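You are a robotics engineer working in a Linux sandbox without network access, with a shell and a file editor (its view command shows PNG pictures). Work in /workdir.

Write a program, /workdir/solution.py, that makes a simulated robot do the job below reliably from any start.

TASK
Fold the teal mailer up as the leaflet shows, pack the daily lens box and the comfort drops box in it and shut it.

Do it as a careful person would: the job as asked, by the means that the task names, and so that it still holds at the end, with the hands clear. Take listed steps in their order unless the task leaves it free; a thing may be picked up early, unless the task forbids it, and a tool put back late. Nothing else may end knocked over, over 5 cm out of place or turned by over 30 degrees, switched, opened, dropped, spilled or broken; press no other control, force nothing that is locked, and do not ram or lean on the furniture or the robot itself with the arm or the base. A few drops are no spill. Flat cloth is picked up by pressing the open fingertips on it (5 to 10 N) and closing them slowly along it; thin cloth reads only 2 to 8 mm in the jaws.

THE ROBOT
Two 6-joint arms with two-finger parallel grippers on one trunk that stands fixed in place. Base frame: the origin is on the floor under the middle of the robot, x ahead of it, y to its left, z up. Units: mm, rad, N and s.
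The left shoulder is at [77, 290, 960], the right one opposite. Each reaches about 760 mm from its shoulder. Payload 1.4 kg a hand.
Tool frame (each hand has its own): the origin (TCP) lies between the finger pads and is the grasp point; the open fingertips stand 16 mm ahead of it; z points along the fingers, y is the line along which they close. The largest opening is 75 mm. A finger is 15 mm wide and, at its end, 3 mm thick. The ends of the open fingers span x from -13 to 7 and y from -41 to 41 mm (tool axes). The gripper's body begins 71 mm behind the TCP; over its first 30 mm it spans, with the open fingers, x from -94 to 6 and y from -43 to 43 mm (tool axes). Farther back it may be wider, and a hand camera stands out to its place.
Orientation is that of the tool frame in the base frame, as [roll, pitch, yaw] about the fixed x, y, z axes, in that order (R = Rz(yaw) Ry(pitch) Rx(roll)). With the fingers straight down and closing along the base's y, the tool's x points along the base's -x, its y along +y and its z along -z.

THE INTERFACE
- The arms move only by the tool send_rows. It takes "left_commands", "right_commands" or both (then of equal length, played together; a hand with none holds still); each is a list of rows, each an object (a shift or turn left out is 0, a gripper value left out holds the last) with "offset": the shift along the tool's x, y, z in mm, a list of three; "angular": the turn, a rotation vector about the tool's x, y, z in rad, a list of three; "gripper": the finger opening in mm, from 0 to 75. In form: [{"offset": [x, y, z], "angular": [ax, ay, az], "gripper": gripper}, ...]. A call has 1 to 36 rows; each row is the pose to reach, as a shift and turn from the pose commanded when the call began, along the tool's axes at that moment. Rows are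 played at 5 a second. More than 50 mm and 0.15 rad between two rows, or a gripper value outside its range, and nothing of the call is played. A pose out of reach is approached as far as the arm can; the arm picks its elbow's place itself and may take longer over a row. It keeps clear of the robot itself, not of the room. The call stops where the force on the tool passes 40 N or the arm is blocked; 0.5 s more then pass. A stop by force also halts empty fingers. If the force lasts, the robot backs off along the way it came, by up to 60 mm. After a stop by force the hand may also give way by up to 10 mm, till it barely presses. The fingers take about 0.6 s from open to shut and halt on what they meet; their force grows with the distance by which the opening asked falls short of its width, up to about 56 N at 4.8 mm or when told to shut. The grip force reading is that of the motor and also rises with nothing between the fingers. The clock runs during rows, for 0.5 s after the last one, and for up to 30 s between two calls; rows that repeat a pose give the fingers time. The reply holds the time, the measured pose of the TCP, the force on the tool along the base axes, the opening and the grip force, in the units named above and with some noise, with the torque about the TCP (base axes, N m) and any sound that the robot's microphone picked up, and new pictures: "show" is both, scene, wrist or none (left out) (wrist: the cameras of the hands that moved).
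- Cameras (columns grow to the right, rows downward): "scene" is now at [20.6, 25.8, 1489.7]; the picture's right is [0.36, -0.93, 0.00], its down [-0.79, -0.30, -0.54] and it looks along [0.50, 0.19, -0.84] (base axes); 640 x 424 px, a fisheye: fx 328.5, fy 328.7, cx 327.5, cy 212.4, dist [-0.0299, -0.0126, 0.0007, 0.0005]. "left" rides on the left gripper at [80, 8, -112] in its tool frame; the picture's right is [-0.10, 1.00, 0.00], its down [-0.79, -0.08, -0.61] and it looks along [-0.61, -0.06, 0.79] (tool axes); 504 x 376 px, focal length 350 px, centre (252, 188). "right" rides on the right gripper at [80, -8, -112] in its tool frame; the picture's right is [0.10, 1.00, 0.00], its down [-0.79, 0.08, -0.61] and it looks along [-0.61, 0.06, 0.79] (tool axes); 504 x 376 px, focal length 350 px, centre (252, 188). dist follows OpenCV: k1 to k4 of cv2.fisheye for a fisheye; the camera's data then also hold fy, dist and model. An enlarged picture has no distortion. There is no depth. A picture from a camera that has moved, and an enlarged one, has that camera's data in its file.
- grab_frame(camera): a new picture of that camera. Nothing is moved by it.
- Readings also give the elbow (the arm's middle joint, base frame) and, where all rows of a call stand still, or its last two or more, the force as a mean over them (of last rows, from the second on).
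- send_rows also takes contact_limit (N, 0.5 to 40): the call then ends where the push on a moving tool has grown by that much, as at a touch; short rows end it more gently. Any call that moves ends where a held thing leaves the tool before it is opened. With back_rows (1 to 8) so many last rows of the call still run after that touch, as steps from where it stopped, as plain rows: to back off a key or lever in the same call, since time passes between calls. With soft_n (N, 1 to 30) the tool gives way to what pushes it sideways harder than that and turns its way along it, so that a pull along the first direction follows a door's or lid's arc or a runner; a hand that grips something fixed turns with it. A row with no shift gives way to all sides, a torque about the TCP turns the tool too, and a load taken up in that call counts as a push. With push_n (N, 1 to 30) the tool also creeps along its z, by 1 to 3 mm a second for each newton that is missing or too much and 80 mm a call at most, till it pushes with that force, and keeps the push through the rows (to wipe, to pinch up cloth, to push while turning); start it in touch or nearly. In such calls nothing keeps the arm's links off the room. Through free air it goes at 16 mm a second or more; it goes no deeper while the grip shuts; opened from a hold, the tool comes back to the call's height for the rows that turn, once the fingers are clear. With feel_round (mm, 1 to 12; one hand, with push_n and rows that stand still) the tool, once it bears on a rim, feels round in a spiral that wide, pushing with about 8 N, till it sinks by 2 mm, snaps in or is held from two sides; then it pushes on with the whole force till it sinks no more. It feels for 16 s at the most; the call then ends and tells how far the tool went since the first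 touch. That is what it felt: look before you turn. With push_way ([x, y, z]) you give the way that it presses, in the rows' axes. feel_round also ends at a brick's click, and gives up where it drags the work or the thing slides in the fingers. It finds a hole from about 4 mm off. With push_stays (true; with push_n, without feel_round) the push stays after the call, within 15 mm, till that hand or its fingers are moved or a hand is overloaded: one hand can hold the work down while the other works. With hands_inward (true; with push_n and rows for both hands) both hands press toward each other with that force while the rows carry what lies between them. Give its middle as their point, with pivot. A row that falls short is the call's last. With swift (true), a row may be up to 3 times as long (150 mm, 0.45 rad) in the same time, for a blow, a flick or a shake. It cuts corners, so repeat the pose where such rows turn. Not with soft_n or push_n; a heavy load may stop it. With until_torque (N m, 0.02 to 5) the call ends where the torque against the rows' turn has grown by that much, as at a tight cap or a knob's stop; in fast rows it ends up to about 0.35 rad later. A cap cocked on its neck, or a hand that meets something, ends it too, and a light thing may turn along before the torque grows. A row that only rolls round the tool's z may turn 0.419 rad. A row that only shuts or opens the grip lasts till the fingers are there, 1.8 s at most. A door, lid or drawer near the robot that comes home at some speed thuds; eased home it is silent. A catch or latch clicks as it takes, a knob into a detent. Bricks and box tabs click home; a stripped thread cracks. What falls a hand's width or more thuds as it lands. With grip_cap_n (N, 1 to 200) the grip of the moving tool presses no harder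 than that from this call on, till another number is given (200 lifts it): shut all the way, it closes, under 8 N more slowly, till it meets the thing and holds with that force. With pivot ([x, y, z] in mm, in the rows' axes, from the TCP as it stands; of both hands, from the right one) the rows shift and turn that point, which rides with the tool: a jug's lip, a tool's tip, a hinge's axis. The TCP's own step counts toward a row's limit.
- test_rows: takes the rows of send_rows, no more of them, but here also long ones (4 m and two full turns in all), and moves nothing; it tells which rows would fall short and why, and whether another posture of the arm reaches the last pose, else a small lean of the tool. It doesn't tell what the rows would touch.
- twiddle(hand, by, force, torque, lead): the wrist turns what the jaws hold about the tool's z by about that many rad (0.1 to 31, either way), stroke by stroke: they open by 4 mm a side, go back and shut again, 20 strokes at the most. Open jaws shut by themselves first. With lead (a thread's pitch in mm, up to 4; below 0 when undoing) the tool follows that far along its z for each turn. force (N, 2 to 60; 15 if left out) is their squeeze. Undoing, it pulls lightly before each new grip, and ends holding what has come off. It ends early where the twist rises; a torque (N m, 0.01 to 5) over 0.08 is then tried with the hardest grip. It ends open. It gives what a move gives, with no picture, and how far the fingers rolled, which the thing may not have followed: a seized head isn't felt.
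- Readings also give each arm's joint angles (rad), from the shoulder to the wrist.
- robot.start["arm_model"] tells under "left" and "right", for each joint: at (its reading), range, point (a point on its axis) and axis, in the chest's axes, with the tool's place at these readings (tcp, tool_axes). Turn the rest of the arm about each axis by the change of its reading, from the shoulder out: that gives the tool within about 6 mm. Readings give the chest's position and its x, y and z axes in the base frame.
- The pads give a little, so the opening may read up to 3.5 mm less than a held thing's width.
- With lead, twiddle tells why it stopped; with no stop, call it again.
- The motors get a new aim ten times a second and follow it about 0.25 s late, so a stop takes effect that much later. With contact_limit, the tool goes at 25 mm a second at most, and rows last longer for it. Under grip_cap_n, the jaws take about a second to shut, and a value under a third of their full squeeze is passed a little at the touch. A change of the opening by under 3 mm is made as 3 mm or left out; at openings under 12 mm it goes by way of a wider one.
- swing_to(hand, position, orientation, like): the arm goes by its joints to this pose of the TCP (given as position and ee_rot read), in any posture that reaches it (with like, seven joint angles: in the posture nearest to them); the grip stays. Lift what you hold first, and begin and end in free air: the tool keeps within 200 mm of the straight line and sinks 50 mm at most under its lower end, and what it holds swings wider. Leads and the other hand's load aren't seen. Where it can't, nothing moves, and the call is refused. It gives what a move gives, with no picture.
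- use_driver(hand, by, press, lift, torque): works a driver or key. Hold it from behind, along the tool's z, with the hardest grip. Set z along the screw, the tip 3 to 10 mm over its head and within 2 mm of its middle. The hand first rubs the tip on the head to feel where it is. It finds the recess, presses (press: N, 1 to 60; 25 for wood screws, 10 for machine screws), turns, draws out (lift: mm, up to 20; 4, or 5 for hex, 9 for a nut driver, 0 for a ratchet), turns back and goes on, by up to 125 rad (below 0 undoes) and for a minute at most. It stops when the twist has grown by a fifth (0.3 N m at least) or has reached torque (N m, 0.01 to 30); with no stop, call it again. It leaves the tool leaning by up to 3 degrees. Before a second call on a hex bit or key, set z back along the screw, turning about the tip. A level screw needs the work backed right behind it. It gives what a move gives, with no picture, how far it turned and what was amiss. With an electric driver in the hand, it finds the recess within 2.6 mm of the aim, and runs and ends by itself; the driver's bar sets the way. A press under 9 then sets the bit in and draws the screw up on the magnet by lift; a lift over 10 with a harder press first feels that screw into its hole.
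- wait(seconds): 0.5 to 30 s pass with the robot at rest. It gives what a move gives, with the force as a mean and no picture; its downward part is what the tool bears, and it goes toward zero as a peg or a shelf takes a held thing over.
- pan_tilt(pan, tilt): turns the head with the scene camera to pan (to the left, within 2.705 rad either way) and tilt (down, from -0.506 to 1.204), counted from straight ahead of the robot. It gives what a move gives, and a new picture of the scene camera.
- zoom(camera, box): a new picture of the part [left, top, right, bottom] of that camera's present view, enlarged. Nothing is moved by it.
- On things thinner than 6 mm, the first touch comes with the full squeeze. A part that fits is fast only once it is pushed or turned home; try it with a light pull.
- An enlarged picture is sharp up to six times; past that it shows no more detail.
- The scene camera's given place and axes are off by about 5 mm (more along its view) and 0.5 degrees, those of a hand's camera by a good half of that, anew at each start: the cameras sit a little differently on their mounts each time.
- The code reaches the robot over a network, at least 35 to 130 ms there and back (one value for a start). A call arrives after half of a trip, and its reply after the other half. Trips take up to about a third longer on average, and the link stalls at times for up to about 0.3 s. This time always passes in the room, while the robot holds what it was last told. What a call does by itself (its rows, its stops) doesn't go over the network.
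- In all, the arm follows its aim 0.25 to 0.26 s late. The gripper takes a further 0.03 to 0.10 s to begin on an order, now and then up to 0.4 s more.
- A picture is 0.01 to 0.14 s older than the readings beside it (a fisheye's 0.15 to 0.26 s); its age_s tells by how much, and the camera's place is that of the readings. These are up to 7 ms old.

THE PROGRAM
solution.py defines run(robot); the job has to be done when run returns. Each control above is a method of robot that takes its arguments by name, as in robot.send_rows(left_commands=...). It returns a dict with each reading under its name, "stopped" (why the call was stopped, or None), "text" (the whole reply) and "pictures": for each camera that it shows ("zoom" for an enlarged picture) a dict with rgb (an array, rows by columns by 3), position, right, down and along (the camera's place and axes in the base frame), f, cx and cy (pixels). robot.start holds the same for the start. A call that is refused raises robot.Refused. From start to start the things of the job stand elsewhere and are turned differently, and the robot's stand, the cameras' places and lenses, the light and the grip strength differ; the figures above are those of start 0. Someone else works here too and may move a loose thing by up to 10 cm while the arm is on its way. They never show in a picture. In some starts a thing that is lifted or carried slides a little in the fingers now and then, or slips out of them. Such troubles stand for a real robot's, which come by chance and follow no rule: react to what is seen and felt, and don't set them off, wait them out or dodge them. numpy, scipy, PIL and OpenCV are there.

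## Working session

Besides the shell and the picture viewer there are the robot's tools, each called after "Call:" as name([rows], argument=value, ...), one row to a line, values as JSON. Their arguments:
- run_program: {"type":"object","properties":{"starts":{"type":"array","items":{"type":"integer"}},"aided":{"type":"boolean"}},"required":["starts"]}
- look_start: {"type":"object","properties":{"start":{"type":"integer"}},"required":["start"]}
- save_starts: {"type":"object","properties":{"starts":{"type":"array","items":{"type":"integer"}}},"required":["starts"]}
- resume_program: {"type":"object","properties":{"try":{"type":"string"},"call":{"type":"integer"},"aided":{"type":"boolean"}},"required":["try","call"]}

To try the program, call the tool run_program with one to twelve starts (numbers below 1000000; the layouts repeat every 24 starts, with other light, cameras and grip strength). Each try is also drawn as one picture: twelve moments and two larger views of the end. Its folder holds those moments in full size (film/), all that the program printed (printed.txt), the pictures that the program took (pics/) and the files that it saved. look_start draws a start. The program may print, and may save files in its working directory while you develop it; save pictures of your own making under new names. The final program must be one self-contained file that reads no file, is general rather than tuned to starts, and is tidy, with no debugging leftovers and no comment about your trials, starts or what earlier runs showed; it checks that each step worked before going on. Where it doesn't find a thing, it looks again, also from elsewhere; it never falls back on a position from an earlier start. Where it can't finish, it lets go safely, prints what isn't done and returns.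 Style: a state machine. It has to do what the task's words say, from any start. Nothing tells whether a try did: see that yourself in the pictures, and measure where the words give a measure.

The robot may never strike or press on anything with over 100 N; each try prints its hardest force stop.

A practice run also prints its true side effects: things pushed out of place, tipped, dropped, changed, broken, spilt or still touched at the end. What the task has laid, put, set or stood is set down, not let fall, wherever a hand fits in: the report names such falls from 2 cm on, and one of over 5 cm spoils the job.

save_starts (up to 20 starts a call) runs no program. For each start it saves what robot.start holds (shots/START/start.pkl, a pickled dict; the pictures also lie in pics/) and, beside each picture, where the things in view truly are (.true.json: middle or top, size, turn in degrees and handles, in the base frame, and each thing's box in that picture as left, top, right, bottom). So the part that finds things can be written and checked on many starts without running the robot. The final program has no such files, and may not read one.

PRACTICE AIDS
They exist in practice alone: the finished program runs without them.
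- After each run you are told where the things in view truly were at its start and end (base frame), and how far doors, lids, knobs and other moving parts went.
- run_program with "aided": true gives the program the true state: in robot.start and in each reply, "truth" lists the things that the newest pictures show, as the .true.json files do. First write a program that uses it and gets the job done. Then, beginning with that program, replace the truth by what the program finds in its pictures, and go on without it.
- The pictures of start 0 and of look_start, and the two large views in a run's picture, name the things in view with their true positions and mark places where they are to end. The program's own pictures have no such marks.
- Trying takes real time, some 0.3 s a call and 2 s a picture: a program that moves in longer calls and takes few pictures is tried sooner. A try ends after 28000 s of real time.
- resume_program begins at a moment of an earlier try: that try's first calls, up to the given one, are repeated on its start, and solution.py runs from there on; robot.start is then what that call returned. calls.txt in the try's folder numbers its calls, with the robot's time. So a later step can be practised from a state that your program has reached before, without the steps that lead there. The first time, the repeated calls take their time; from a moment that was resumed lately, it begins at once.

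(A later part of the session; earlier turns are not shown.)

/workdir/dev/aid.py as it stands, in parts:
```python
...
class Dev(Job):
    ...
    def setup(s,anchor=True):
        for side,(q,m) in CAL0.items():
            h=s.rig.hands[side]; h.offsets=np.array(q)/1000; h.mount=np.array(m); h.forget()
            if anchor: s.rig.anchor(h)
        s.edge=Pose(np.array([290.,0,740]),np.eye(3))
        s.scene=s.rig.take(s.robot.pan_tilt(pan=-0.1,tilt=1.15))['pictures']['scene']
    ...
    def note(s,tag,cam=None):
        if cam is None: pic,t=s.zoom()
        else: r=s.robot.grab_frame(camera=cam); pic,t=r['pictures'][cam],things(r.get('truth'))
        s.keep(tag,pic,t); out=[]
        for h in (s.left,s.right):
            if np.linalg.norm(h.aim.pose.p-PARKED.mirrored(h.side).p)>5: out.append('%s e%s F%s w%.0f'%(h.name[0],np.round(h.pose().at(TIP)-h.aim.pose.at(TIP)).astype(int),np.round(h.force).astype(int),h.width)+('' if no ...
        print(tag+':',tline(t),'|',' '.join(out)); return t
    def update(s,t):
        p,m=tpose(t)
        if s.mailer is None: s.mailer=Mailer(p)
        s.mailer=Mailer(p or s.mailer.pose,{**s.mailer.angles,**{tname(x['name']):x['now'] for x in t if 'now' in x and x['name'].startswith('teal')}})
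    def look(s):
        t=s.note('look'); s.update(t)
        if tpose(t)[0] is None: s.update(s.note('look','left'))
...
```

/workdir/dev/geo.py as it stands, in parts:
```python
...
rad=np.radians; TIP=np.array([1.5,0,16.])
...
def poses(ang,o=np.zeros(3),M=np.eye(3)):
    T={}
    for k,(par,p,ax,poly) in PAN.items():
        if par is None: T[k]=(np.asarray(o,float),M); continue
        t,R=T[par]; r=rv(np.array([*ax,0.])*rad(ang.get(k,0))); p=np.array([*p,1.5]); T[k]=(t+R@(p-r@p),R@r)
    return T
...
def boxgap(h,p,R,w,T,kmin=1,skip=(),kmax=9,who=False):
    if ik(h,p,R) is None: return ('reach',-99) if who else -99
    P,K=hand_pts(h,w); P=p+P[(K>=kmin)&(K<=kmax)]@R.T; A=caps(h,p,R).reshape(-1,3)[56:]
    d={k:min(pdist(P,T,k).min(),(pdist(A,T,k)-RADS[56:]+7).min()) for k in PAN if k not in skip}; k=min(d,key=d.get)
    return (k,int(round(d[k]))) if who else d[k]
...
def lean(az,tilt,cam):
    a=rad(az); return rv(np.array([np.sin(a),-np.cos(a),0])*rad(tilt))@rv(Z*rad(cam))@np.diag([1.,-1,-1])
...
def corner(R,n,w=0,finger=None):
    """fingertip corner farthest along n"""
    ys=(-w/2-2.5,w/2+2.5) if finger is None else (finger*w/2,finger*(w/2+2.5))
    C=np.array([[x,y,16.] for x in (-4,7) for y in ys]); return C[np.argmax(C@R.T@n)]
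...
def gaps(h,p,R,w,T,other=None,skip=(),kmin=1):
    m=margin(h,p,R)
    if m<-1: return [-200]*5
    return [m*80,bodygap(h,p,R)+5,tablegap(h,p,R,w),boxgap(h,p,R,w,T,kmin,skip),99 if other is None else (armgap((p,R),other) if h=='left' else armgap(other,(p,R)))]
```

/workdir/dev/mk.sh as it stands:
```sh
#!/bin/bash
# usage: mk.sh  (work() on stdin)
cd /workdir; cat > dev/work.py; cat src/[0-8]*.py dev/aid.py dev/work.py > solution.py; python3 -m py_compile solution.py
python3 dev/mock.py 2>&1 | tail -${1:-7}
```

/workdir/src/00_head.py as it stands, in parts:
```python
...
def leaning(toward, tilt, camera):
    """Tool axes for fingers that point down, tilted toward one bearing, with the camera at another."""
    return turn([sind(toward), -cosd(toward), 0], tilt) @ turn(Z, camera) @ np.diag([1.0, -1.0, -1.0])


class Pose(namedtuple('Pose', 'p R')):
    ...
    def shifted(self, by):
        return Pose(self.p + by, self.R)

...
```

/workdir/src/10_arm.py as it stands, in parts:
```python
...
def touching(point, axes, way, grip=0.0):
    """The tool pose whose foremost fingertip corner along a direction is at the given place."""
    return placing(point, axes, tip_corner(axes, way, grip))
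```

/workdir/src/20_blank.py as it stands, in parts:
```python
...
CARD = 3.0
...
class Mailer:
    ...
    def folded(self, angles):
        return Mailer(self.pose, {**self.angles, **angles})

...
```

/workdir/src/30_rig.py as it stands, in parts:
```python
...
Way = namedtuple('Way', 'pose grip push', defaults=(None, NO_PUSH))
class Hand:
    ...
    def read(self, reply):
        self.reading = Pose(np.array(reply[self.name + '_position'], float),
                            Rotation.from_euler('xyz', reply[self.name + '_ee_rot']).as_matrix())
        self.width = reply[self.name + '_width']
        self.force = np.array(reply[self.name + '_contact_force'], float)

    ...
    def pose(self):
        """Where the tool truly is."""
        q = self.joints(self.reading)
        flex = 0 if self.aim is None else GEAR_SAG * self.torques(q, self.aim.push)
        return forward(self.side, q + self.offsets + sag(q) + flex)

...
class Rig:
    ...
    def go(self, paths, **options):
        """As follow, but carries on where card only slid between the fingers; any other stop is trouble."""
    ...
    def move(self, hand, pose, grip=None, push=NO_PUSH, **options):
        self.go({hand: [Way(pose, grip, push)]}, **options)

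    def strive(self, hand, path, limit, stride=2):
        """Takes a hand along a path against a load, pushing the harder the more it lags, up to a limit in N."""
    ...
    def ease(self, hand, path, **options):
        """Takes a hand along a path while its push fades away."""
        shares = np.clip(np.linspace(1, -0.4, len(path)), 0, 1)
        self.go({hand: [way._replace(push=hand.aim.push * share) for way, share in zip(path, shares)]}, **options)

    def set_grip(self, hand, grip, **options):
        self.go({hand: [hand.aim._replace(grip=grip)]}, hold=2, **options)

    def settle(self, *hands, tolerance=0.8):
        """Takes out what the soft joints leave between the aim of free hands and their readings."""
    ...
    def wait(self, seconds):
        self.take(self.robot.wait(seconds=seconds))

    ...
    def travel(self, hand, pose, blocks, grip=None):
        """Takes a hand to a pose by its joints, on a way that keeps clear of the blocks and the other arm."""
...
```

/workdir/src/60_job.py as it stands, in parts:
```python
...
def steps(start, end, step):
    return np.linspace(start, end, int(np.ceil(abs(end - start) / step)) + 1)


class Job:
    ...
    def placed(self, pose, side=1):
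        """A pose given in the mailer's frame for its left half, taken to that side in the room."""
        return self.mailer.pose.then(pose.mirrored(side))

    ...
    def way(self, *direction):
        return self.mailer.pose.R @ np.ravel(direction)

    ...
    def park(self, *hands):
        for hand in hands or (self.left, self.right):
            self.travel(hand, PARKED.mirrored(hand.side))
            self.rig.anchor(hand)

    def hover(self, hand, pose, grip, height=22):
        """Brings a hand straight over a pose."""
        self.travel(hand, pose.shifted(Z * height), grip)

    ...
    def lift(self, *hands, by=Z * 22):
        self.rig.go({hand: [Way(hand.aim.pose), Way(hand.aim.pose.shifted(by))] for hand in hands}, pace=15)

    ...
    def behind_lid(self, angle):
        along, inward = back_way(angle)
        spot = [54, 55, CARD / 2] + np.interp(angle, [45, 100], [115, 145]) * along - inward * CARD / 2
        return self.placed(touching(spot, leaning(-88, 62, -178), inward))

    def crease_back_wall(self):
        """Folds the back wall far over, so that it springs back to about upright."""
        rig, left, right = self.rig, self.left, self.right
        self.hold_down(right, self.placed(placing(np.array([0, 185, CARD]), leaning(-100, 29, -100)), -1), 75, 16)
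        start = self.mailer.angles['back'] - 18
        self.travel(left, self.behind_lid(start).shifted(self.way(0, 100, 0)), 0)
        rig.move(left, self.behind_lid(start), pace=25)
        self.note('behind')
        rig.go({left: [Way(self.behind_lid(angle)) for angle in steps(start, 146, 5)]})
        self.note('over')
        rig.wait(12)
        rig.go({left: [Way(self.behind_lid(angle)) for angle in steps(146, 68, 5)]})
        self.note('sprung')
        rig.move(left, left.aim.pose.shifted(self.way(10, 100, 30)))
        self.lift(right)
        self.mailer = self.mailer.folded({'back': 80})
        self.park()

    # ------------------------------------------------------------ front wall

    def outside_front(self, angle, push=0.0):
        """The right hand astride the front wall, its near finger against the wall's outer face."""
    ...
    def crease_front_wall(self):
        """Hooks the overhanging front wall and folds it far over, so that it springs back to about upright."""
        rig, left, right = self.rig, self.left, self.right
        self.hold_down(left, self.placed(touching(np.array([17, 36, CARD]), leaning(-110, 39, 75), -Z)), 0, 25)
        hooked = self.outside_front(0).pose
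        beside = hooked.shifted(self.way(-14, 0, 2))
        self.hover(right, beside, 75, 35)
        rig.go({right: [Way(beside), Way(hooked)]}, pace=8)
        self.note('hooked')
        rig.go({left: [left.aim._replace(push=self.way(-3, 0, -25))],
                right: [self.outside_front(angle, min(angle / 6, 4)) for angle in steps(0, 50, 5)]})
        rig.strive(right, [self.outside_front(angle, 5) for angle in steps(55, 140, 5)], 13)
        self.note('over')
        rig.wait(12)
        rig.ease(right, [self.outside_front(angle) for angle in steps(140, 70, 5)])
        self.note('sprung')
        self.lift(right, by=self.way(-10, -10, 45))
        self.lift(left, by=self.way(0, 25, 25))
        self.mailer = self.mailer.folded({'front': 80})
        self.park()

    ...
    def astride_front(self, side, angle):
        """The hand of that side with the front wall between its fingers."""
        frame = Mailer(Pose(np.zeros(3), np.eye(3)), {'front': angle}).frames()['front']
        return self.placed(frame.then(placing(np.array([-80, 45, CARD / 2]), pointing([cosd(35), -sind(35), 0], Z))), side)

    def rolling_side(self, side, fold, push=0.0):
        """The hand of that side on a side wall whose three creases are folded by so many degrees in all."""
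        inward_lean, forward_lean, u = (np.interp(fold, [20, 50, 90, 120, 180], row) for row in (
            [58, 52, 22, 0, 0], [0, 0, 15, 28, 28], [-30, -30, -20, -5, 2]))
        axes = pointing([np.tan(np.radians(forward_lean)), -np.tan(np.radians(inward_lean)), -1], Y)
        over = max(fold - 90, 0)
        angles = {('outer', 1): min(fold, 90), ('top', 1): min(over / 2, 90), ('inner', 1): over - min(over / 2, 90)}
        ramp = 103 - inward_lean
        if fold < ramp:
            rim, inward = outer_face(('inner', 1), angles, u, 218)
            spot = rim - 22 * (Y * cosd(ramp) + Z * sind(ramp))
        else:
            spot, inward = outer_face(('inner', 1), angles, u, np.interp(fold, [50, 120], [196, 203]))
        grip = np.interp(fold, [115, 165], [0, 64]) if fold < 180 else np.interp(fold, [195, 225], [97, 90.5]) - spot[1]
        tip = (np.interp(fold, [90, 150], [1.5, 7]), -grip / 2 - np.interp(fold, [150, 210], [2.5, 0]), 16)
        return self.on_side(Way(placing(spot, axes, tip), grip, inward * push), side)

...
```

View /workdir/runs/029_start0/sheet.png

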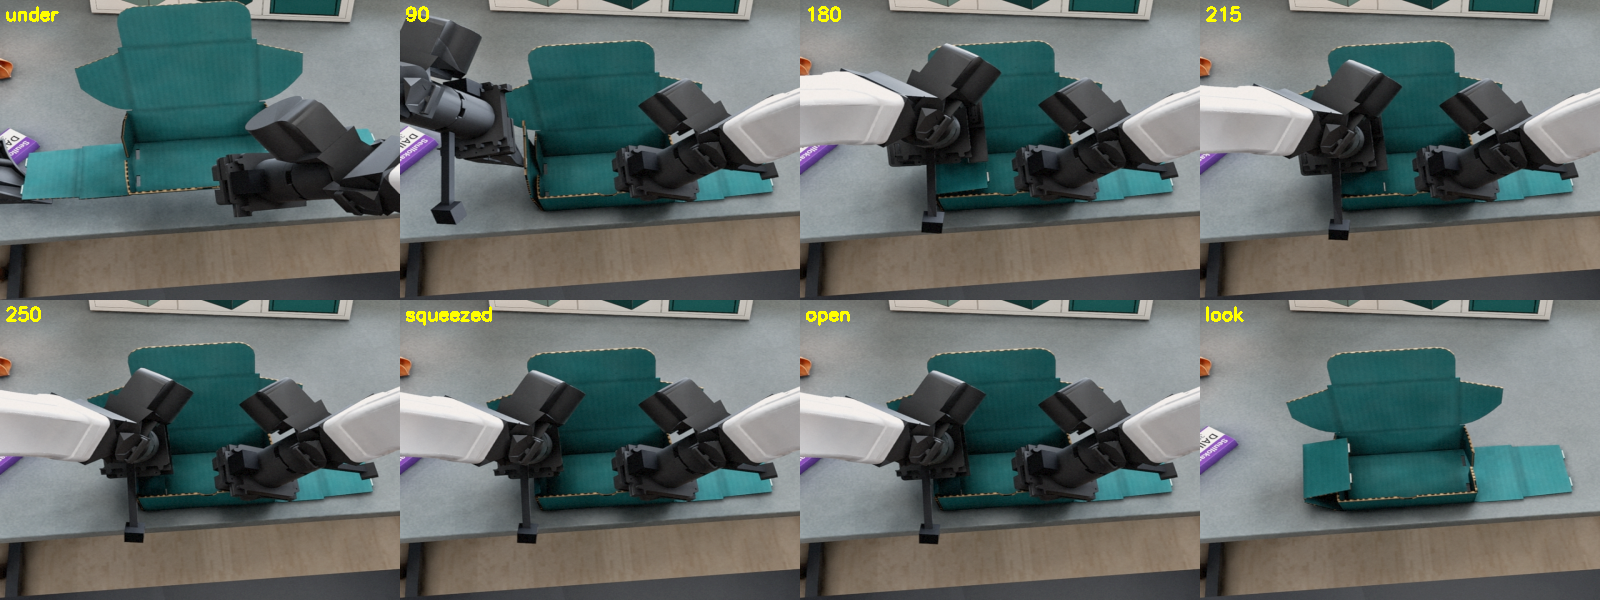

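```bash
cd /workdir; tail -3 runs/027_start0/calls.txt | cut -c1-150; sed -n '370,374p' runs/027_start0/calls.txt | cut -c1-150; dev/mk.sh <<'EOF'
MOCK=((380,0),0,{'back':70,'front':70})
def work(d):
    d.setup(); d.half=75; d.look(); d.mailer.angles.update(back=68,front=71)
    rig,left,right=d.rig,d.left,d.right
    astride=d.astride_front(-1,71)
    d.travel(right,astride.shifted(Z*55),28); rig.move(right,astride,pace=15); rig.settle(right); rig.set_grip(right,0)
    up=d.astride_front(-1,95)
    rig.go({right:[Way(up),Way(up,push=-Z*15)]},pace=12)
    d.note('front up')
    start=54
    d.travel(left,d.behind_lid(start).shifted(d.way(0,100,0)),0); rig.move(left,d.behind_lid(start),pace=25)
    for top in (95,103,110):
        rig.go({left:[Way(d.behind_lid(a)) for a in steps(start,top,5)]}); d.note('at%d'%top); rig.wait(8)
        rig.go({left:[Way(d.behind_lid(a)) for a in steps(top,68,3)]}); d.note('rest'); start=68
    rig.wait(20); d.note('later')
    rig.move(left,left.aim.pose.shifted(d.way(10,100,30)))
    rig.move(right,d.astride_front(-1,88)); rig.set_grip(right,28); d.lift(right,by=Z*55); d.mailer.angles.update(back=80,front=80); d.park(); d.note('end'); d.note('end','right')
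EOF
```

```text
462 450.1 s send_rows
463 450.9 s swing_to
464 451.0 s zoom
370 378.2 s test_rows
371 383.2 s send_rows
372 384.0 s swing_to
373 384.1 s zoom
374 384.3 s test_rows
mock ok 67 calls 45 s; cpu 0.7
```

Call:
resume_program(try="runs/027_start0", call=372, aided=true)

```text
start 0: the program ran to its end; ended at 484 s after 62 calls; force stops 0; side effects: none; picture: runs/030_start0/film.png
truly, at the start (base frame, mm): teal mailer middle [461.0, -58.0, 741.0], turned -86.0 degrees; daily lens box middle [450.0, 282.0, 750.0], turned 140.0 degrees; teal mailer inside top [465.0, -57.0, 743.0], turned -86.0 degrees; comfort drops box middle [468.0, -362.0, 749.0], turned -164.0 degrees; teal mailer left front ear middle [370.0, 45.0, 741.0], turned to -0.0 degrees (shut 90.0, open 0.0); teal mailer left inner wall middle [448.0, 131.0, 741.0], turned to 0.0 degrees (shut 90.0, open 0.0); teal mailer left wall top middle [450.0, 97.0, 741.0], turned to 0.0 degrees (shut 90.0, open 0.0); teal mailer left outer wall middle [453.0, 62.0, 741.0], turned to -0.0 degrees (shut 90.0, open 0.0); teal mailer front wall middle [376.0, -63.0, 741.0], turned to 0.0 degrees (shut 90.0, open 0.0); teal mailer left back ear middle [537.0, 56.0, 741.0], turned to 0.0 degrees (shut 90.0, open 0.0); mailing box middle [617.0, -518.0, 770.0], turned 155.0 degrees; teal mailer back wall middle [546.0, -52.0, 741.0], turned to -0.0 degrees (shut 90.0, open 0.0); teal mailer right front ear middle [384.0, -172.0, 741.0], turned to -0.0 degrees (shut 90.0, open 0.0); teal mailer left lid wing middle [623.0, 53.0, 741.0], turned to 0.0 degrees (shut 90.0, open 0.0); teal mailer right inner wall middle [473.0, -246.0, 741.0], turned to 0.0 degrees (shut 90.0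, open 0.0); teal mailer right outer wall middle [469.0, -177.0, 741.0], turned to -0.0 degrees (shut 90.0, open 0.0)
truly, at the end (base frame, mm): teal mailer middle [377.0, -1.0, 742.0], turned -90.0 degrees; daily lens box middle [450.0, 282.0, 750.0], turned 140.0 degrees; teal mailer inside top [381.0, -1.0, 743.0], turned -90.0 degrees; comfort drops box middle [468.0, -362.0, 749.0], turned -164.0 degrees; teal mailer right inner wall middle [377.0, -190.0, 742.0], turned to 0.2 degrees (shut 90.0, open 0.0); teal mailer left inner wall middle [377.0, 188.0, 742.0], turned to -0.0 degrees (shut 90.0, open 0.0); teal mailer right wall top middle [377.0, -156.0, 742.0], turned to -0.2 degrees (shut 90.0, open 0.0); teal mailer left wall top middle [377.0, 154.0, 742.0], turned to 0.1 degrees (shut 90.0, open 0.0); teal mailer right lid wing middle [455.0, -101.0, 855.0], turned to 0.0 degrees (shut 90.0, open 0.0); teal mailer left lid wing middle [453.0, 99.0, 855.0], turned to 4.1 degrees (shut 90.0, open 0.0); teal mailer right outer wall middle [377.0, -121.0, 742.0], turned to 0.3 degrees (shut 90.0, open 0.0); teal mailer left outer wall middle [377.0, 119.0, 742.0], turned to -0.0 degrees (shut 90.0, open 0.0); teal mailer right front ear middle [342.0, -85.0, 775.0], turned to 90.2 degrees (shut 90.0, open 0.0); teal mailer left front ear middle [342.0, 85.0, 775.0], turned to 89.0 degrees (shut 90.0, open 0.0); teal mailer right back ear middle [414.0, -88.0, 776.0], turned to 83.1 degrees (shut 90.0, open 0.0); teal mailer left back ear middle [414.0, 88.0, 776.0], turned to 81.9 degrees (shut 90.0, open 0.0)
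truly, parts that move: teal mailer left front ear turns from 90 (shut) to 0 (open) degrees: -0 at the start, -0 to 89.1 on the way, 89 at the end; teal mailer left inner wall turns from 90 (shut) to 0 (open) degrees: 0 at the start, 0 to 0 on the way, -0 at the end; teal mailer left wall top turns from 90 (shut) to 0 (open) degrees: 0 at the start, 0 to 0.1 on the way, 0.1 at the end; teal mailer left outer wall turns from 90 (shut) to 0 (open) degrees: -0 at the start, -0 to 0.3 on the way, -0 at the end; teal mailer front wall turns from 90 (shut) to 0 (open) degrees: 0 at the start, 0 to 92.5 on the way, 81.7 at the end; teal mailer left back ear turns from 90 (shut) to 0 (open) degrees: 0 at the start, 0 to 81.9 on the way, 81.9 at the end; teal mailer back wall turns from 90 (shut) to 0 (open) degrees: -0 at the start, -0 to 92.6 on the way, 77.5 at the end; teal mailer right front ear turns from 90 (shut) to 0 (open) degrees: -0 at the start, -0 to 90.3 on the way, 90.2 at the end
look: M(383,-1,741) y0 t0 Rfe=90 Lfe=89 Lw=4 Rbe=83 Lbe=82 | 
front up: M(394,-1,742) y-1 t0 Rfe=90 front=92 Rbe=83 back=68 Lfe=89 Lbe=82 | r e[11 -1 -1] F[ 2  2 17] w2 P[  0   0 -15]
at95: M(392,0,743) y1 t1 Rfe=90 Lw=4 front=92 lid=2 Rbe=83 tuck=-4 back=93 Lbe=82 Lfe=89 | l e[10  4 -7] F[ 7  5 -2] w0 r e[11  0 -1] F[-1 -1 20] w2 P[  0   0 -15]
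rest: M(392,0,741) y1 t0 Rfe=90 Lw=4 front=92 Rbe=83 Lbe=82 back=80 Lfe=89 | l e[ 0  2 -2] F[-5 -1  1] w0 r e[11 -1 -1] F[ 0  0 19] w2 P[  0   0 -15]
at103: M(388,2,743) y3 t1 Rfe=90 Lw=4 front=92 lid=4 tuck=-10 Rbe=83 back=93 Lbe=82 Lfe=89 | l e[19  5 -6] F[11  6 -1] w0 r e[10 -1 -1] F[ 0 -4 23] w2 P[  0   0 -15]
rest: M(387,2,741) y3 t0 Rfe=90 Lw=4 front=92 Rbe=83 Lbe=82 back=80 Lfe=89 | l e[ 0  0 -1] F[-4 -1  1] w0 r e[ 9 -2 -1] F[-1  0 20] w2 P[  0   0 -15]
at110: M(385,3,742) y4 t1 Rfe=90 Lw=4 front=92 lid=7 tuck=-18 Rbe=83 back=93 Lbe=82 Lfe=89 | l e[27  2  3] F[12  4  4] w0 r e[ 8 -1 -1] F[ 0 -2 25] w2 P[  0   0 -15]
rest: M(386,2,742) y3 t0 Rfe=90 Lw=4 front=92 tuck=-7 Rbe=83 Lbe=82 back=80 Lfe=89 | l e[1 1 0] F[-5  0  1] w0 r e[ 8 -2 -1] F[ 1  0 20] w2 P[  0   0 -15]
later: M(386,2,742) y3 t0 Rfe=90 Lw=4 front=92 Rbe=83 tuck=-7 Lbe=82 back=80 Lfe=89 | l e[ 0  1 -1] F[-2 -1  1] w0 r e[ 8 -1 -1] F[ 0  0 20] w2 P[  0   0 -15]
end: M(377,-1,742) y0 t0 Lw=4 Rfe=90 Lfe=89 Rbe=83 Lbe=82 | 
end: M(377,-1,742) y0 t0 Lw=4 Rfe=90 Lfe=89 Rbe=83 Lbe=82 |
```

```bash
cd /workdir; cat > dev/t14.py <<'EOF'
exec(open('/workdir/dev/geo.py').read())
o=np.array([378,0,740.])
for ang,r,lid in ((120,130,0),(135,100,0),(140,75,0),(146,55,0),(155,54,-5),(163,54,-15)):
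    T=poses({'B':ang,'F':88,'lid':lid},o); a=rad(ang); al=X*np.cos(a)+Z*np.sin(a); n=Z*np.cos(a)-X*np.sin(a)
    for tilt in (62,50,40):
        R=lean(-88,tilt,-178); P=o+[54,50,1.5]+r*al-1.5*n; p=P-R@corner(R,n)
        print(ang,r,tilt,np.round(gaps('left',p,R,0,T)),boxgap('left',p,R,0,T,who=True),corner(R,n))
EOF
python3 dev/t14.py
```

```text
120 130 62 [ 42. 121. 120.   5.  99.] ('Lw', 5) [ 7.   2.5 16. ]
120 130 50 [ 58. 127. 136.   9.  99.] ('Lw', 9) [ 7.   2.5 16. ]
120 130 40 [ 72. 134. 142.  13.  99.] ('Lw', 13) [ 7.   2.5 16. ]
135 100 62 [ 42. 113.  78.   8.  99.] ('Lw', 8) [ 7.   2.5 16. ]
135 100 50 [ 58. 114.  94.  14.  99.] ('Lw', 14) [ 7.   2.5 16. ]
135 100 40 [ 72. 116. 101.  19.  99.] ('Lw', 19) [ 7.   2.5 16. ]
140 75 62 [ 42. 127.  56.   9.  99.] ('Lw', 9) [ 7.   2.5 16. ]
140 75 50 [ 58. 127.  72.  15.  99.] ('Lw', 15) [ 7.   2.5 16. ]
140 75 40 [ 72. 127.  78.  20.  99.] ('Lw', 20) [ 7.   2.5 16. ]
146 55 62 [ 41. 142.  39.  10.  99.] ('Lb', 10) [ 7.   2.5 16. ]
146 55 50 [ 58. 139.  55.  17.  99.] ('Lw', 17) [ 7.   2.5 16. ]
146 55 40 [ 72. 139.  61.  22.  99.] ('Lw', 22) [ 7.   2.5 16. ]
155 54 62 [ 41. 140.  31.  11.  99.] ('Lb', 11) [ 7.   2.5 16. ]
155 54 50 [ 58. 136.  47.  18.  99.] ('Lw', 18) [ 7.   2.5 16. ]
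155 54 40 [ 72. 136.  53.  24.  99.] ('Lw', 24) [ 7.   2.5 16. ]
163 54 62 [ 42. 140.  24.  12.  99.] ('Lb', 12) [ 7.   2.5 16. ]
163 54 50 [ 58. 134.  40.  20.  99.] ('Lw', 20) [ 7.   2.5 16. ]
163 54 40 [ 72. 133.  46.  25.  99.] ('Lw', 25) [ 7.   2.5 16. ]
```

```bash
cd /workdir; python3 - <<'EOF'
p='src/60_job.py'; s=open(p).read()
s=s.replace('''        spot = [54, 55, CARD / 2] + np.interp(angle, [45, 100], [115, 145]) * along - inward * CARD / 2
        return self.placed(touching(spot, leaning(-88, 62, -178), inward))
''','''        reach, tilt = np.interp(angle, [45, 100, 122, 146], [115, 140, 130, 52]), np.interp(angle, [115, 146], [62, 40])
        return self.placed(touching([54, 52, CARD / 2] + reach * along - inward * CARD / 2, leaning(-88, tilt, -178), inward))
''')
s=s.replace('''for angle in steps(start, 146, 5)]})
        self.note('over')
        rig.wait(12)
        rig.go({left: [Way(self.behind_lid(angle)) for angle in steps(146, 68, 5)]})
''','''for angle in [*steps(start, 122, 5), *steps(124, 146, 2)]]})
        self.note('146')
        rig.strive(left, [Way(self.behind_lid(angle), push=-Z * 8) for angle in steps(146, 164, 3)], 22)
        self.note('over')
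        rig.wait(8)
        rig.ease(left, [Way(self.behind_lid(angle)) for angle in steps(164, 146, 3)])
        rig.go({left: [Way(self.behind_lid(angle)) for angle in [*steps(144, 124, 3), *steps(122, 72, 5)]]})
''')
s=s.replace('''        self.note('over')
        rig.wait(12)
        rig.ease(right, [self.outside_front(angle) for angle in steps(140, 70, 5)])
''','''        self.note('140')
        rig.strive(right, [self.outside_front(angle)._replace(push=self.way(2, 0, -9)) for angle in steps(143, 164, 3)], 22)
        self.note('over')
        rig.wait(8)
        rig.ease(right, [self.outside_front(angle) for angle in steps(164, 140, 4)])
        rig.go({right: [self.outside_front(angle) for angle in steps(135, 75, 5)]})
''')
s=s.replace("self.mailer.folded({'front': 80})","self.mailer.folded({'front': 90})").replace("""        self.mailer = self.mailer.folded({'back': 80})
        self.park()

    # ------------------------------------------------------------ front""","""        self.mailer = self.mailer.folded({'back': 90})
        self.park()

    # ------------------------------------------------------------ front""")
open(p,'w').write(s)
EOF
dev/mk.sh <<'EOF'
MOCK=((380,0),0,{'back':48})
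def work(d):
    d.setup(); d.half=85; d.look(); d.crease_front_wall(); d.look(); d.crease_back_wall(); d.look()
EOF
```

```text
mock ok 121 calls 87 s; cpu 1.1
```

Call:
resume_program(try="runs/022_start0", call=119, aided=true)

```text
start 0: the program ran to its end; ended at 184 s after 85 calls; force stops 1, the hardest at 42 N; side effects: order mailer right inner is still touched; club tee is still touched; picture: runs/031_start0/film.png
truly, at the start (base frame, mm): teal mailer middle [461.0, -58.0, 741.0], turned -86.0 degrees; daily lens box middle [450.0, 282.0, 750.0], turned 140.0 degrees; teal mailer inside top [465.0, -57.0, 743.0], turned -86.0 degrees; comfort drops box middle [468.0, -362.0, 749.0], turned -164.0 degrees; teal mailer left front ear middle [370.0, 45.0, 741.0], turned to -0.0 degrees (shut 90.0, open 0.0); teal mailer left inner wall middle [448.0, 131.0, 741.0], turned to 0.0 degrees (shut 90.0, open 0.0); teal mailer left wall top middle [450.0, 97.0, 741.0], turned to 0.0 degrees (shut 90.0, open 0.0); teal mailer left outer wall middle [453.0, 62.0, 741.0], turned to -0.0 degrees (shut 90.0, open 0.0); teal mailer front wall middle [376.0, -63.0, 741.0], turned to 0.0 degrees (shut 90.0, open 0.0); teal mailer left back ear middle [537.0, 56.0, 741.0], turned to 0.0 degrees (shut 90.0, open 0.0); mailing box middle [617.0, -518.0, 770.0], turned 155.0 degrees; teal mailer back wall middle [546.0, -52.0, 741.0], turned to -0.0 degrees (shut 90.0, open 0.0); teal mailer right front ear middle [384.0, -172.0, 741.0], turned to -0.0 degrees (shut 90.0, open 0.0); teal mailer left lid wing middle [623.0, 53.0, 741.0], turned to 0.0 degrees (shut 90.0, open 0.0); teal mailer right inner wall middle [473.0, -246.0, 741.0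], turned to 0.0 degrees (shut 90.0, open 0.0); teal mailer right outer wall middle [469.0, -177.0, 741.0], turned to -0.0 degrees (shut 90.0, open 0.0)
truly, at the end (base frame, mm): teal mailer middle [383.0, 0.0, 742.0], turned -90.0 degrees; daily lens box middle [450.0, 282.0, 750.0], turned 140.0 degrees; teal mailer inside top [387.0, 0.0, 743.0], turned -90.0 degrees; comfort drops box middle [468.0, -362.0, 749.0], turned -164.0 degrees; teal mailer right inner wall middle [382.0, -189.0, 741.0], turned to 0.1 degrees (shut 90.0, open 0.0); teal mailer right wall top middle [382.0, -155.0, 741.0], turned to -0.1 degrees (shut 90.0, open 0.0); teal mailer right outer wall middle [382.0, -120.0, 742.0], turned to -0.0 degrees (shut 90.0, open 0.0); teal mailer right back ear middle [457.0, -109.0, 764.0], turned to 0.0 degrees (shut 90.0, open 0.0); teal mailer right front ear middle [315.0, -103.0, 773.0], turned to -41.2 degrees (shut 90.0, open 0.0); teal mailer left back ear middle [457.0, 108.0, 764.0], turned to 0.0 degrees (shut 90.0, open 0.0); teal mailer left lid wing middle [514.0, 99.0, 828.0], turned to 4.0 degrees (shut 90.0, open 0.0); teal mailer left inner wall middle [383.0, 189.0, 742.0], turned to -0.0 degrees (shut 90.0, open 0.0); teal mailer left wall top middle [383.0, 155.0, 742.0], turned to 0.1 degrees (shut 90.0, open 0.0); teal mailer right lid wing middle [515.0, -101.0, 827.0], turned to 0.0 degrees (shut 90.0, open 0.0); teal mailer left outer wall middle [383.0, 120.0, 742.0], turned to 0.0 degrees (shut 90.0, open 0.0); teal mailer front wall middle [331.0, 0.0, 773.0], turned to 95.2 degrees (shut 90.0, open 0.0)
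truly, parts that move: teal mailer left front ear turns from 90 (shut) to 0 (open) degrees: -0 at the start, -72.8 to -0 on the way, -41.2 at the end; teal mailer left inner wall turns from 90 (shut) to 0 (open) degrees: 0 at the start, 0 to 0 on the way, -0 at the end; teal mailer left wall top turns from 90 (shut) to 0 (open) degrees: 0 at the start, 0 to 0.1 on the way, 0.1 at the end; teal mailer left outer wall turns from 90 (shut) to 0 (open) degrees: -0 at the start, -0 to -0 on the way, 0 at the end; teal mailer front wall turns from 90 (shut) to 0 (open) degrees: 0 at the start, 0 to 159.4 on the way, 95.2 at the end; teal mailer left back ear turns from 90 (shut) to 0 (open) degrees: 0 at the start, 0 to 0 on the way, 0 at the end; teal mailer back wall turns from 90 (shut) to 0 (open) degrees: -0 at the start, -0 to 47.1 on the way, 47 at the end; teal mailer right front ear turns from 90 (shut) to 0 (open) degrees: -0 at the start, -72.8 to 1.4 on the way, -41.2 at the end
look: M(382,-1,741) y0 t0  | 
hooked: M(382,-1,741) y0 t0 back=47 Lw=4 | l e[-2  5 -6] F[ 2 -2 26] w0 P[  0   0 -25] r e[ 1  1 -1] F[-1 -1  2] w75
140: M(382,-1,741) y0 t0 front=135 back=47 | l e[-3  3 -6] F[ 3 -1 26] w0 P[ -3   0 -25] r e[-6 -2 -3] F[-2  2  1] w30 P[ 3  0 -3]
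over: M(382,-1,741) y0 t0 front=159 Lfe=-70 Rfe=-70 back=47 | l e[-2  3 -6] F[ 4 -1 24] w0 P[ -3   0 -25] r e[-7 -2 -1] F[-14 -10  23] w31 P[  7   3 -13]
sprung: M(382,-1,741) y0 t0 front=95 back=47 Rfe=-41 Lfe=-41 Lw=4 | l e[-3  3 -6] F[ 3 -1 26] w0 P[ -3   0 -25] r e[-1  0 -1] F[ 3  2 -1] w62
look: M(382,-1,741) y0 t0 Lfe=-41 Rfe=-41 | 
STOP stopped in row 13 (left hand): the force on the tool passed its limit 
ERR [('work', 927), ('crease_back_wall', 693), ('travel', 597), ('travel', 490), ('go', 420)] Trouble('a move was stopped: stopped in row 13 (left hand): the force on the tool passed its limit at 42 N (the readings are from after the stop); the commanded pose is now the measured one')
err: M(383,0,742) y0 t0 Rfe=-41 Lw=4 front=95 | l e[0 0 0] F[ 8  1 -1] w0 r e[0 0 0] F[0 0 4] w75
```

```bash
cd /workdir; python3 - <<'EOF'
p='src/60_job.py'; s=open(p).read()
s=s.replace("np.interp(fold, [50, 120], [196, 203]))","np.interp(fold, [50, 100, 150, 195, 245], [196, 196, 180, 180, 203]))")
s=s.replace('''        angles = {('outer', 1): min(fold, 90), ('top', 1): min(over / 2, 90), ('inner', 1): over - min(over / 2, 90)}''',
'''        top = min(0.8 * over, 88)
        angles = {('outer', 1): min(fold, 90), ('top', 1): top, ('inner', 1): over - top}''')
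s=s.replace("grip = np.interp(fold, [115, 165], [0, 64]) if fold < 180 else np.interp(fold, [195, 225], [97, 90.5]) - spot[1]",
"grip = np.interp(fold, [115, 165], [0, 44]) if fold < 180 else np.interp(fold, [180, 225], [104, 91.5]) - spot[1]")
open(p,'w').write(s)
EOF
dev/mk.sh <<'EOF'
MOCK=((380,0),0,{'back':70,'front':70})
def work(d):
    d.setup(); d.half=70; d.look(); d.mailer.angles.update(back=68,front=71)
    self=d; side=1; rig,left,right=d.rig,d.left,d.right; worker,holder=left,right
    under = self.rolling_side(side, 20).pose
    outside = under.shifted(self.way(0, 40 * side, 8))
    self.hover(worker, outside, 0)
    astride = self.astride_front(-side, self.mailer.angles['front'])
    self.travel(holder, astride.shifted(Z * 55), 28)
    rig.move(holder, astride, pace=15); rig.settle(holder); rig.set_grip(holder, 0)
    upright = self.astride_front(-side, 88)
    rig.go({holder: [Way(upright), Way(upright, push=-Z * 20)]}, pace=12)
    d.travel(left,d.behind_lid(54).shifted(d.way(0,100,0)),0); rig.move(left,d.behind_lid(54),pace=25)
    rig.go({left:[Way(d.behind_lid(a)) for a in steps(54,96,5)]}); rig.wait(3)
    rig.go({left:[Way(d.behind_lid(a)) for a in steps(96,72,3)]}); d.note('nudged')
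    rig.move(left,left.aim.pose.shifted(d.way(10,100,30))); d.mailer.angles.update(back=80,front=88)
    self.hover(worker, outside, 0)
    rig.go({holder:[Way(upright),Way(self.astride_front(-side, 72).shifted(Z * 85))]}, pace=15)
    rig.go({worker: [Way(outside), Way(under)]}, pace=12)
    self.note('under')
    rig.go({holder: [Way(upright.shifted(Z * 5)), Way(upright), Way(upright, push=-Z * 10), Way(upright, push=-Z * 20)]}, pace=12)
    self.look()
    rig.strive(worker, [self.rolling_side(side, fold, 2) for fold in steps(20, 90, 5)], 6, stride=4)
    rig.strive(worker, [self.rolling_side(side, fold, 5) for fold in steps(96, 180, 7)], 14)
    self.note('180')
    rig.strive(worker, [self.rolling_side(side, fold)._replace(push=-Z * 8) for fold in steps(187, 208, 7)], 14)
    self.note('208')
    rig.go({worker:[self.rolling_side(side, fold)._replace(push=worker.aim.push*0.7) for fold in steps(215, 229, 7)]})
    self.note('229')
    rig.ease(worker, [self.rolling_side(side, fold) for fold in steps(236, 250, 7)])
    self.note('250')
    rig.go({worker:[self.rolling_side(side, fold) for fold in steps(257, 270, 7)]})
    self.note('270')
    rig.set_grip(worker,0,grip_cap_n=10); self.note('cap10')
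    rig.go({worker:[Way(worker.aim.pose.shifted(-Z*8),0,-Z*8)]},pace=2); self.note('down')
    rig.set_grip(worker,0,grip_cap_n=200); self.note('full')
    rig.set_grip(worker,40); self.note('open')
EOF
```

```text
mock ok 105 calls 57 s; cpu 0.7
```

Call:
resume_program(try="runs/027_start0", call=372, aided=true)

```text
start 0: the program ran to its end; ended at 461 s after 103 calls; force stops 0; side effects: order mailer front is still touched; order mailer left inner is still touched; picture: runs/032_start0/film.png
truly, at the start (base frame, mm): teal mailer middle [461.0, -58.0, 741.0], turned -86.0 degrees; daily lens box middle [450.0, 282.0, 750.0], turned 140.0 degrees; teal mailer inside top [465.0, -57.0, 743.0], turned -86.0 degrees; comfort drops box middle [468.0, -362.0, 749.0], turned -164.0 degrees; teal mailer left front ear middle [370.0, 45.0, 741.0], turned to -0.0 degrees (shut 90.0, open 0.0); teal mailer left inner wall middle [448.0, 131.0, 741.0], turned to 0.0 degrees (shut 90.0, open 0.0); teal mailer left wall top middle [450.0, 97.0, 741.0], turned to 0.0 degrees (shut 90.0, open 0.0); teal mailer left outer wall middle [453.0, 62.0, 741.0], turned to -0.0 degrees (shut 90.0, open 0.0); teal mailer front wall middle [376.0, -63.0, 741.0], turned to 0.0 degrees (shut 90.0, open 0.0); teal mailer left back ear middle [537.0, 56.0, 741.0], turned to 0.0 degrees (shut 90.0, open 0.0); mailing box middle [617.0, -518.0, 770.0], turned 155.0 degrees; teal mailer back wall middle [546.0, -52.0, 741.0], turned to -0.0 degrees (shut 90.0, open 0.0); teal mailer right front ear middle [384.0, -172.0, 741.0], turned to -0.0 degrees (shut 90.0, open 0.0); teal mailer left lid wing middle [623.0, 53.0, 741.0], turned to 0.0 degrees (shut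 90.0, open 0.0); teal mailer right inner wall middle [473.0, -246.0, 741.0], turned to 0.0 degrees (shut 90.0, open 0.0); teal mailer right outer wall middle [469.0, -177.0, 741.0], turned to -0.0 degrees (shut 90.0, open 0.0)
truly, at the end (base frame, mm): teal mailer middle [380.0, 2.0, 742.0], turned -90.0 degrees; daily lens box middle [450.0, 282.0, 750.0], turned 140.0 degrees; teal mailer inside top [384.0, 2.0, 743.0], turned -90.0 degrees; comfort drops box middle [468.0, -362.0, 749.0], turned -164.0 degrees; teal mailer left outer wall middle [379.0, 90.0, 773.0], turned to 89.8 degrees (shut 90.0, open 0.0); teal mailer left inner wall middle [380.0, 74.0, 782.0], turned to 117.4 degrees (shut 90.0, open 0.0); teal mailer left front ear middle [348.0, 87.0, 772.0], turned to 89.5 degrees (shut 90.0, open 0.0); teal mailer right front ear middle [349.0, -83.0, 772.0], turned to 89.5 degrees (shut 90.0, open 0.0); teal mailer left wall top middle [379.0, 88.0, 807.0], turned to 38.7 degrees (shut 90.0, open 0.0); teal mailer left back ear middle [417.0, 87.0, 776.0], turned to 89.4 degrees (shut 90.0, open 0.0); teal mailer front wall middle [325.0, 2.0, 773.0], turned to 88.1 degrees (shut 90.0, open 0.0); teal mailer right outer wall middle [380.0, -118.0, 742.0], turned to 0.7 degrees (shut 90.0, open 0.0); teal mailer right back ear middle [418.0, -86.0, 776.0], turned to 83.1 degrees (shut 90.0, open 0.0); teal mailer back wall middle [441.0, 2.0, 772.0], turned to 76.3 degrees (shut 90.0, open 0.0); teal mailer right wall top middle [380.0, -153.0, 742.0], turned to -0.2 degrees (shut 90.0, open 0.0); teal mailer left lid wing middle [459.0, 102.0, 854.0], turned to 4.1 degrees (shut 90.0, open 0.0)
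truly, parts that move: teal mailer left front ear turns from 90 (shut) to 0 (open) degrees: -0 at the start, -0 to 90.3 on the way, 89.5 at the end; teal mailer left inner wall turns from 90 (shut) to 0 (open) degrees: 0 at the start, 0 to 124.5 on the way, 117.4 at the end; teal mailer left wall top turns from 90 (shut) to 0 (open) degrees: 0 at the start, 0 to 71.3 on the way, 38.7 at the end; teal mailer left outer wall turns from 90 (shut) to 0 (open) degrees: -0 at the start, -0 to 90.5 on the way, 89.8 at the end; teal mailer front wall turns from 90 (shut) to 0 (open) degrees: 0 at the start, 0 to 90.4 on the way, 88.1 at the end; teal mailer left back ear turns from 90 (shut) to 0 (open) degrees: 0 at the start, 0 to 97.3 on the way, 89.4 at the end; teal mailer back wall turns from 90 (shut) to 0 (open) degrees: -0 at the start, -0 to 92.5 on the way, 76.3 at the end; teal mailer right front ear turns from 90 (shut) to 0 (open) degrees: -0 at the start, -0 to 90.3 on the way, 89.5 at the end
look: M(383,-1,741) y0 t0 Rfe=90 Lfe=89 Lw=4 Rbe=83 Lbe=82 | 
nudged: M(393,2,742) y0 t0 Rfe=90 Lw=4 front=85 Rbe=83 Lbe=82 back=80 Lfe=89 | l e[ 1  1 -1] F[-5  0  1] w0 r e[10  1  0] F[ 0  0 22] w2 P[  0   0 -20]
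under: M(376,1,811) y0 t19 Rfe=90 front=53 Rbe=83 Lfe=89 Lbe=82 back=73 | l e[ 0  0 -1] F[ 2  2 -3] w0 r e[-1 -2  2] F[ 2  2 -2] w2
look: M(379,2,742) y0 t0 Li=6 Rfe=90 front=88 Lt=7 Lo=14 Rbe=83 Lfe=89 back=73 Lbe=82 | l e[ 3  0 -1] F[ 1  1 -2] w0 r e[-1 -2 -3] F[-1  1 23] w2 P[  0   0 -20]
180: M(380,2,741) y0 t0 Lt=71 Rfe=90 Li=20 Lo=88 front=88 Lfe=89 Lbe=96 Lw=4 Rbe=83 back=73 | l e[-3  4 -2] F[-4  2  5] w44 P[ 1  0 -4] r e[-1 -2 -3] F[-1  1 24] w2 P[  0   0 -20]
208: M(380,2,741) y0 t0 Lt=59 Li=69 Lo=88 Rfe=90 Lfe=89 Lbe=91 front=88 Rbe=83 Lw=4 back=74 | l e[-3  0 -4] F[ 0 -2  1] w41 P[ 0  1 -3] r e[-1 -2 -3] F[-1  1 23] w2 P[  0   0 -20]
229: M(380,2,741) y0 t0 Li=81 Lt=56 Lo=88 Rfe=90 Lfe=89 Lbe=89 front=88 Rbe=83 back=74 Lw=4 | l e[ 1 -2 -2] F[-1  0  4] w38 P[ 0  1 -2] r e[-1 -2 -3] F[-2  0 23] w2 P[  0   0 -20]
STOP stopped in row 3 (left hand): the held thing left the tool; the comman
250: M(380,2,741) y0 t0 Li=108 Lo=89 Lt=46 Lfe=89 Rfe=90 Lbe=89 front=88 Rbe=83 back=74 Lw=4 | l e[ 2 -1  3] F[-6  2 15] w27 r e[-2 -2 -4] F[ 1  1 29] w2 P[  0   0 -20]
270: M(380,2,741) y0 t0 Li=124 Lo=90 Lt=50 Lfe=90 Rfe=90 Lbe=90 front=88 Rbe=83 back=74 Lw=4 | l e[ 3 -2  4] F[-4  2 12] w11 r e[-2 -2 -4] F[ 0  0 31] w2 P[  0   0 -20]
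cap10: M(380,2,741) y0 t0 Li=121 Lo=90 Lt=48 Lfe=90 Rfe=90 Lbe=90 front=88 Rbe=83 back=75 Lw=4 | l e[ 3 -4  4] F[-3  1 15] w14 r e[-2 -2 -4] F[ 0  1 29] w2 P[  0   0 -20]
down: M(380,2,741) y0 t0 Li=122 Lo=90 Lfe=90 Lt=48 Lbe=90 Rfe=90 front=88 Rbe=83 back=75 Lw=4 | l e[ 6 -5  2] F[-3  1 17] w16 P[ 0  0 -8] r e[-2 -2 -4] F[-2 -1 30] w2 P[  0   0 -20]
full: M(380,2,741) y0 t0 Lo=90 Li=124 Lfe=90 Lt=55 Lbe=90 Rfe=90 front=88 Rbe=83 back=76 Lw=4 | l e[ 6 -2  0] F[-2 -1 15] w8 P[ 0  0 -8] r e[-2 -2 -4] F[ 0  0 28] w2 P[  0   0 -20]
open: M(380,2,742) y0 t0 Lo=90 Li=118 Lfe=90 Rfe=90 Lt=39 Lbe=89 front=88 Rbe=83 back=76 Lw=4 | l e[-1 -8 -4] F[ 1 -2  1] w40 P[ 0  0 -8] r e[-2 -2 -4] F[ 0  0 31] w2 P[  0   0 -20]
```

```bash
cd /workdir; ls runs/031_start0/film; grep -n "zoom" runs/031_start0/calls.txt | tail -4; python3 - <<'EOF'
from PIL import Image
import glob
fs=sorted(glob.glob('/workdir/runs/031_start0/film/*'))
print([ (f.split('/')[-1],Image.open(f).size) for f in fs][-4:])
import numpy as np,cv2
ims=[np.array(Image.open(sorted(glob.glob(f'/workdir/shots/{n}/pics/*scene.png'))[0]).convert('RGB')) for n in range(12)]
im=np.vstack([np.hstack([cv2.resize(x,(533,353)) for x in ims[i:i+3]]) for i in range(0,12,3)])
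Image.fromarray(im).save('/workdir/pics/s.png')
EOF
```

```text
00_103s.png
01_106s.png
02_113s.png
03_123s.png
04_129s.png
05_136s.png
06_144s.png
07_155s.png
08_164s.png
09_174s.png
10_184s.png
11_184s.png
178:178 146.5 s zoom
184:184 160.6 s zoom
195:195 175.1 s zoom
204:204 184.5 s zoom
[('08_164s.png', (640, 400)), ('09_174s.png', (640, 400)), ('10_184s.png', (640, 400)), ('11_184s.png', (640, 400))]
```

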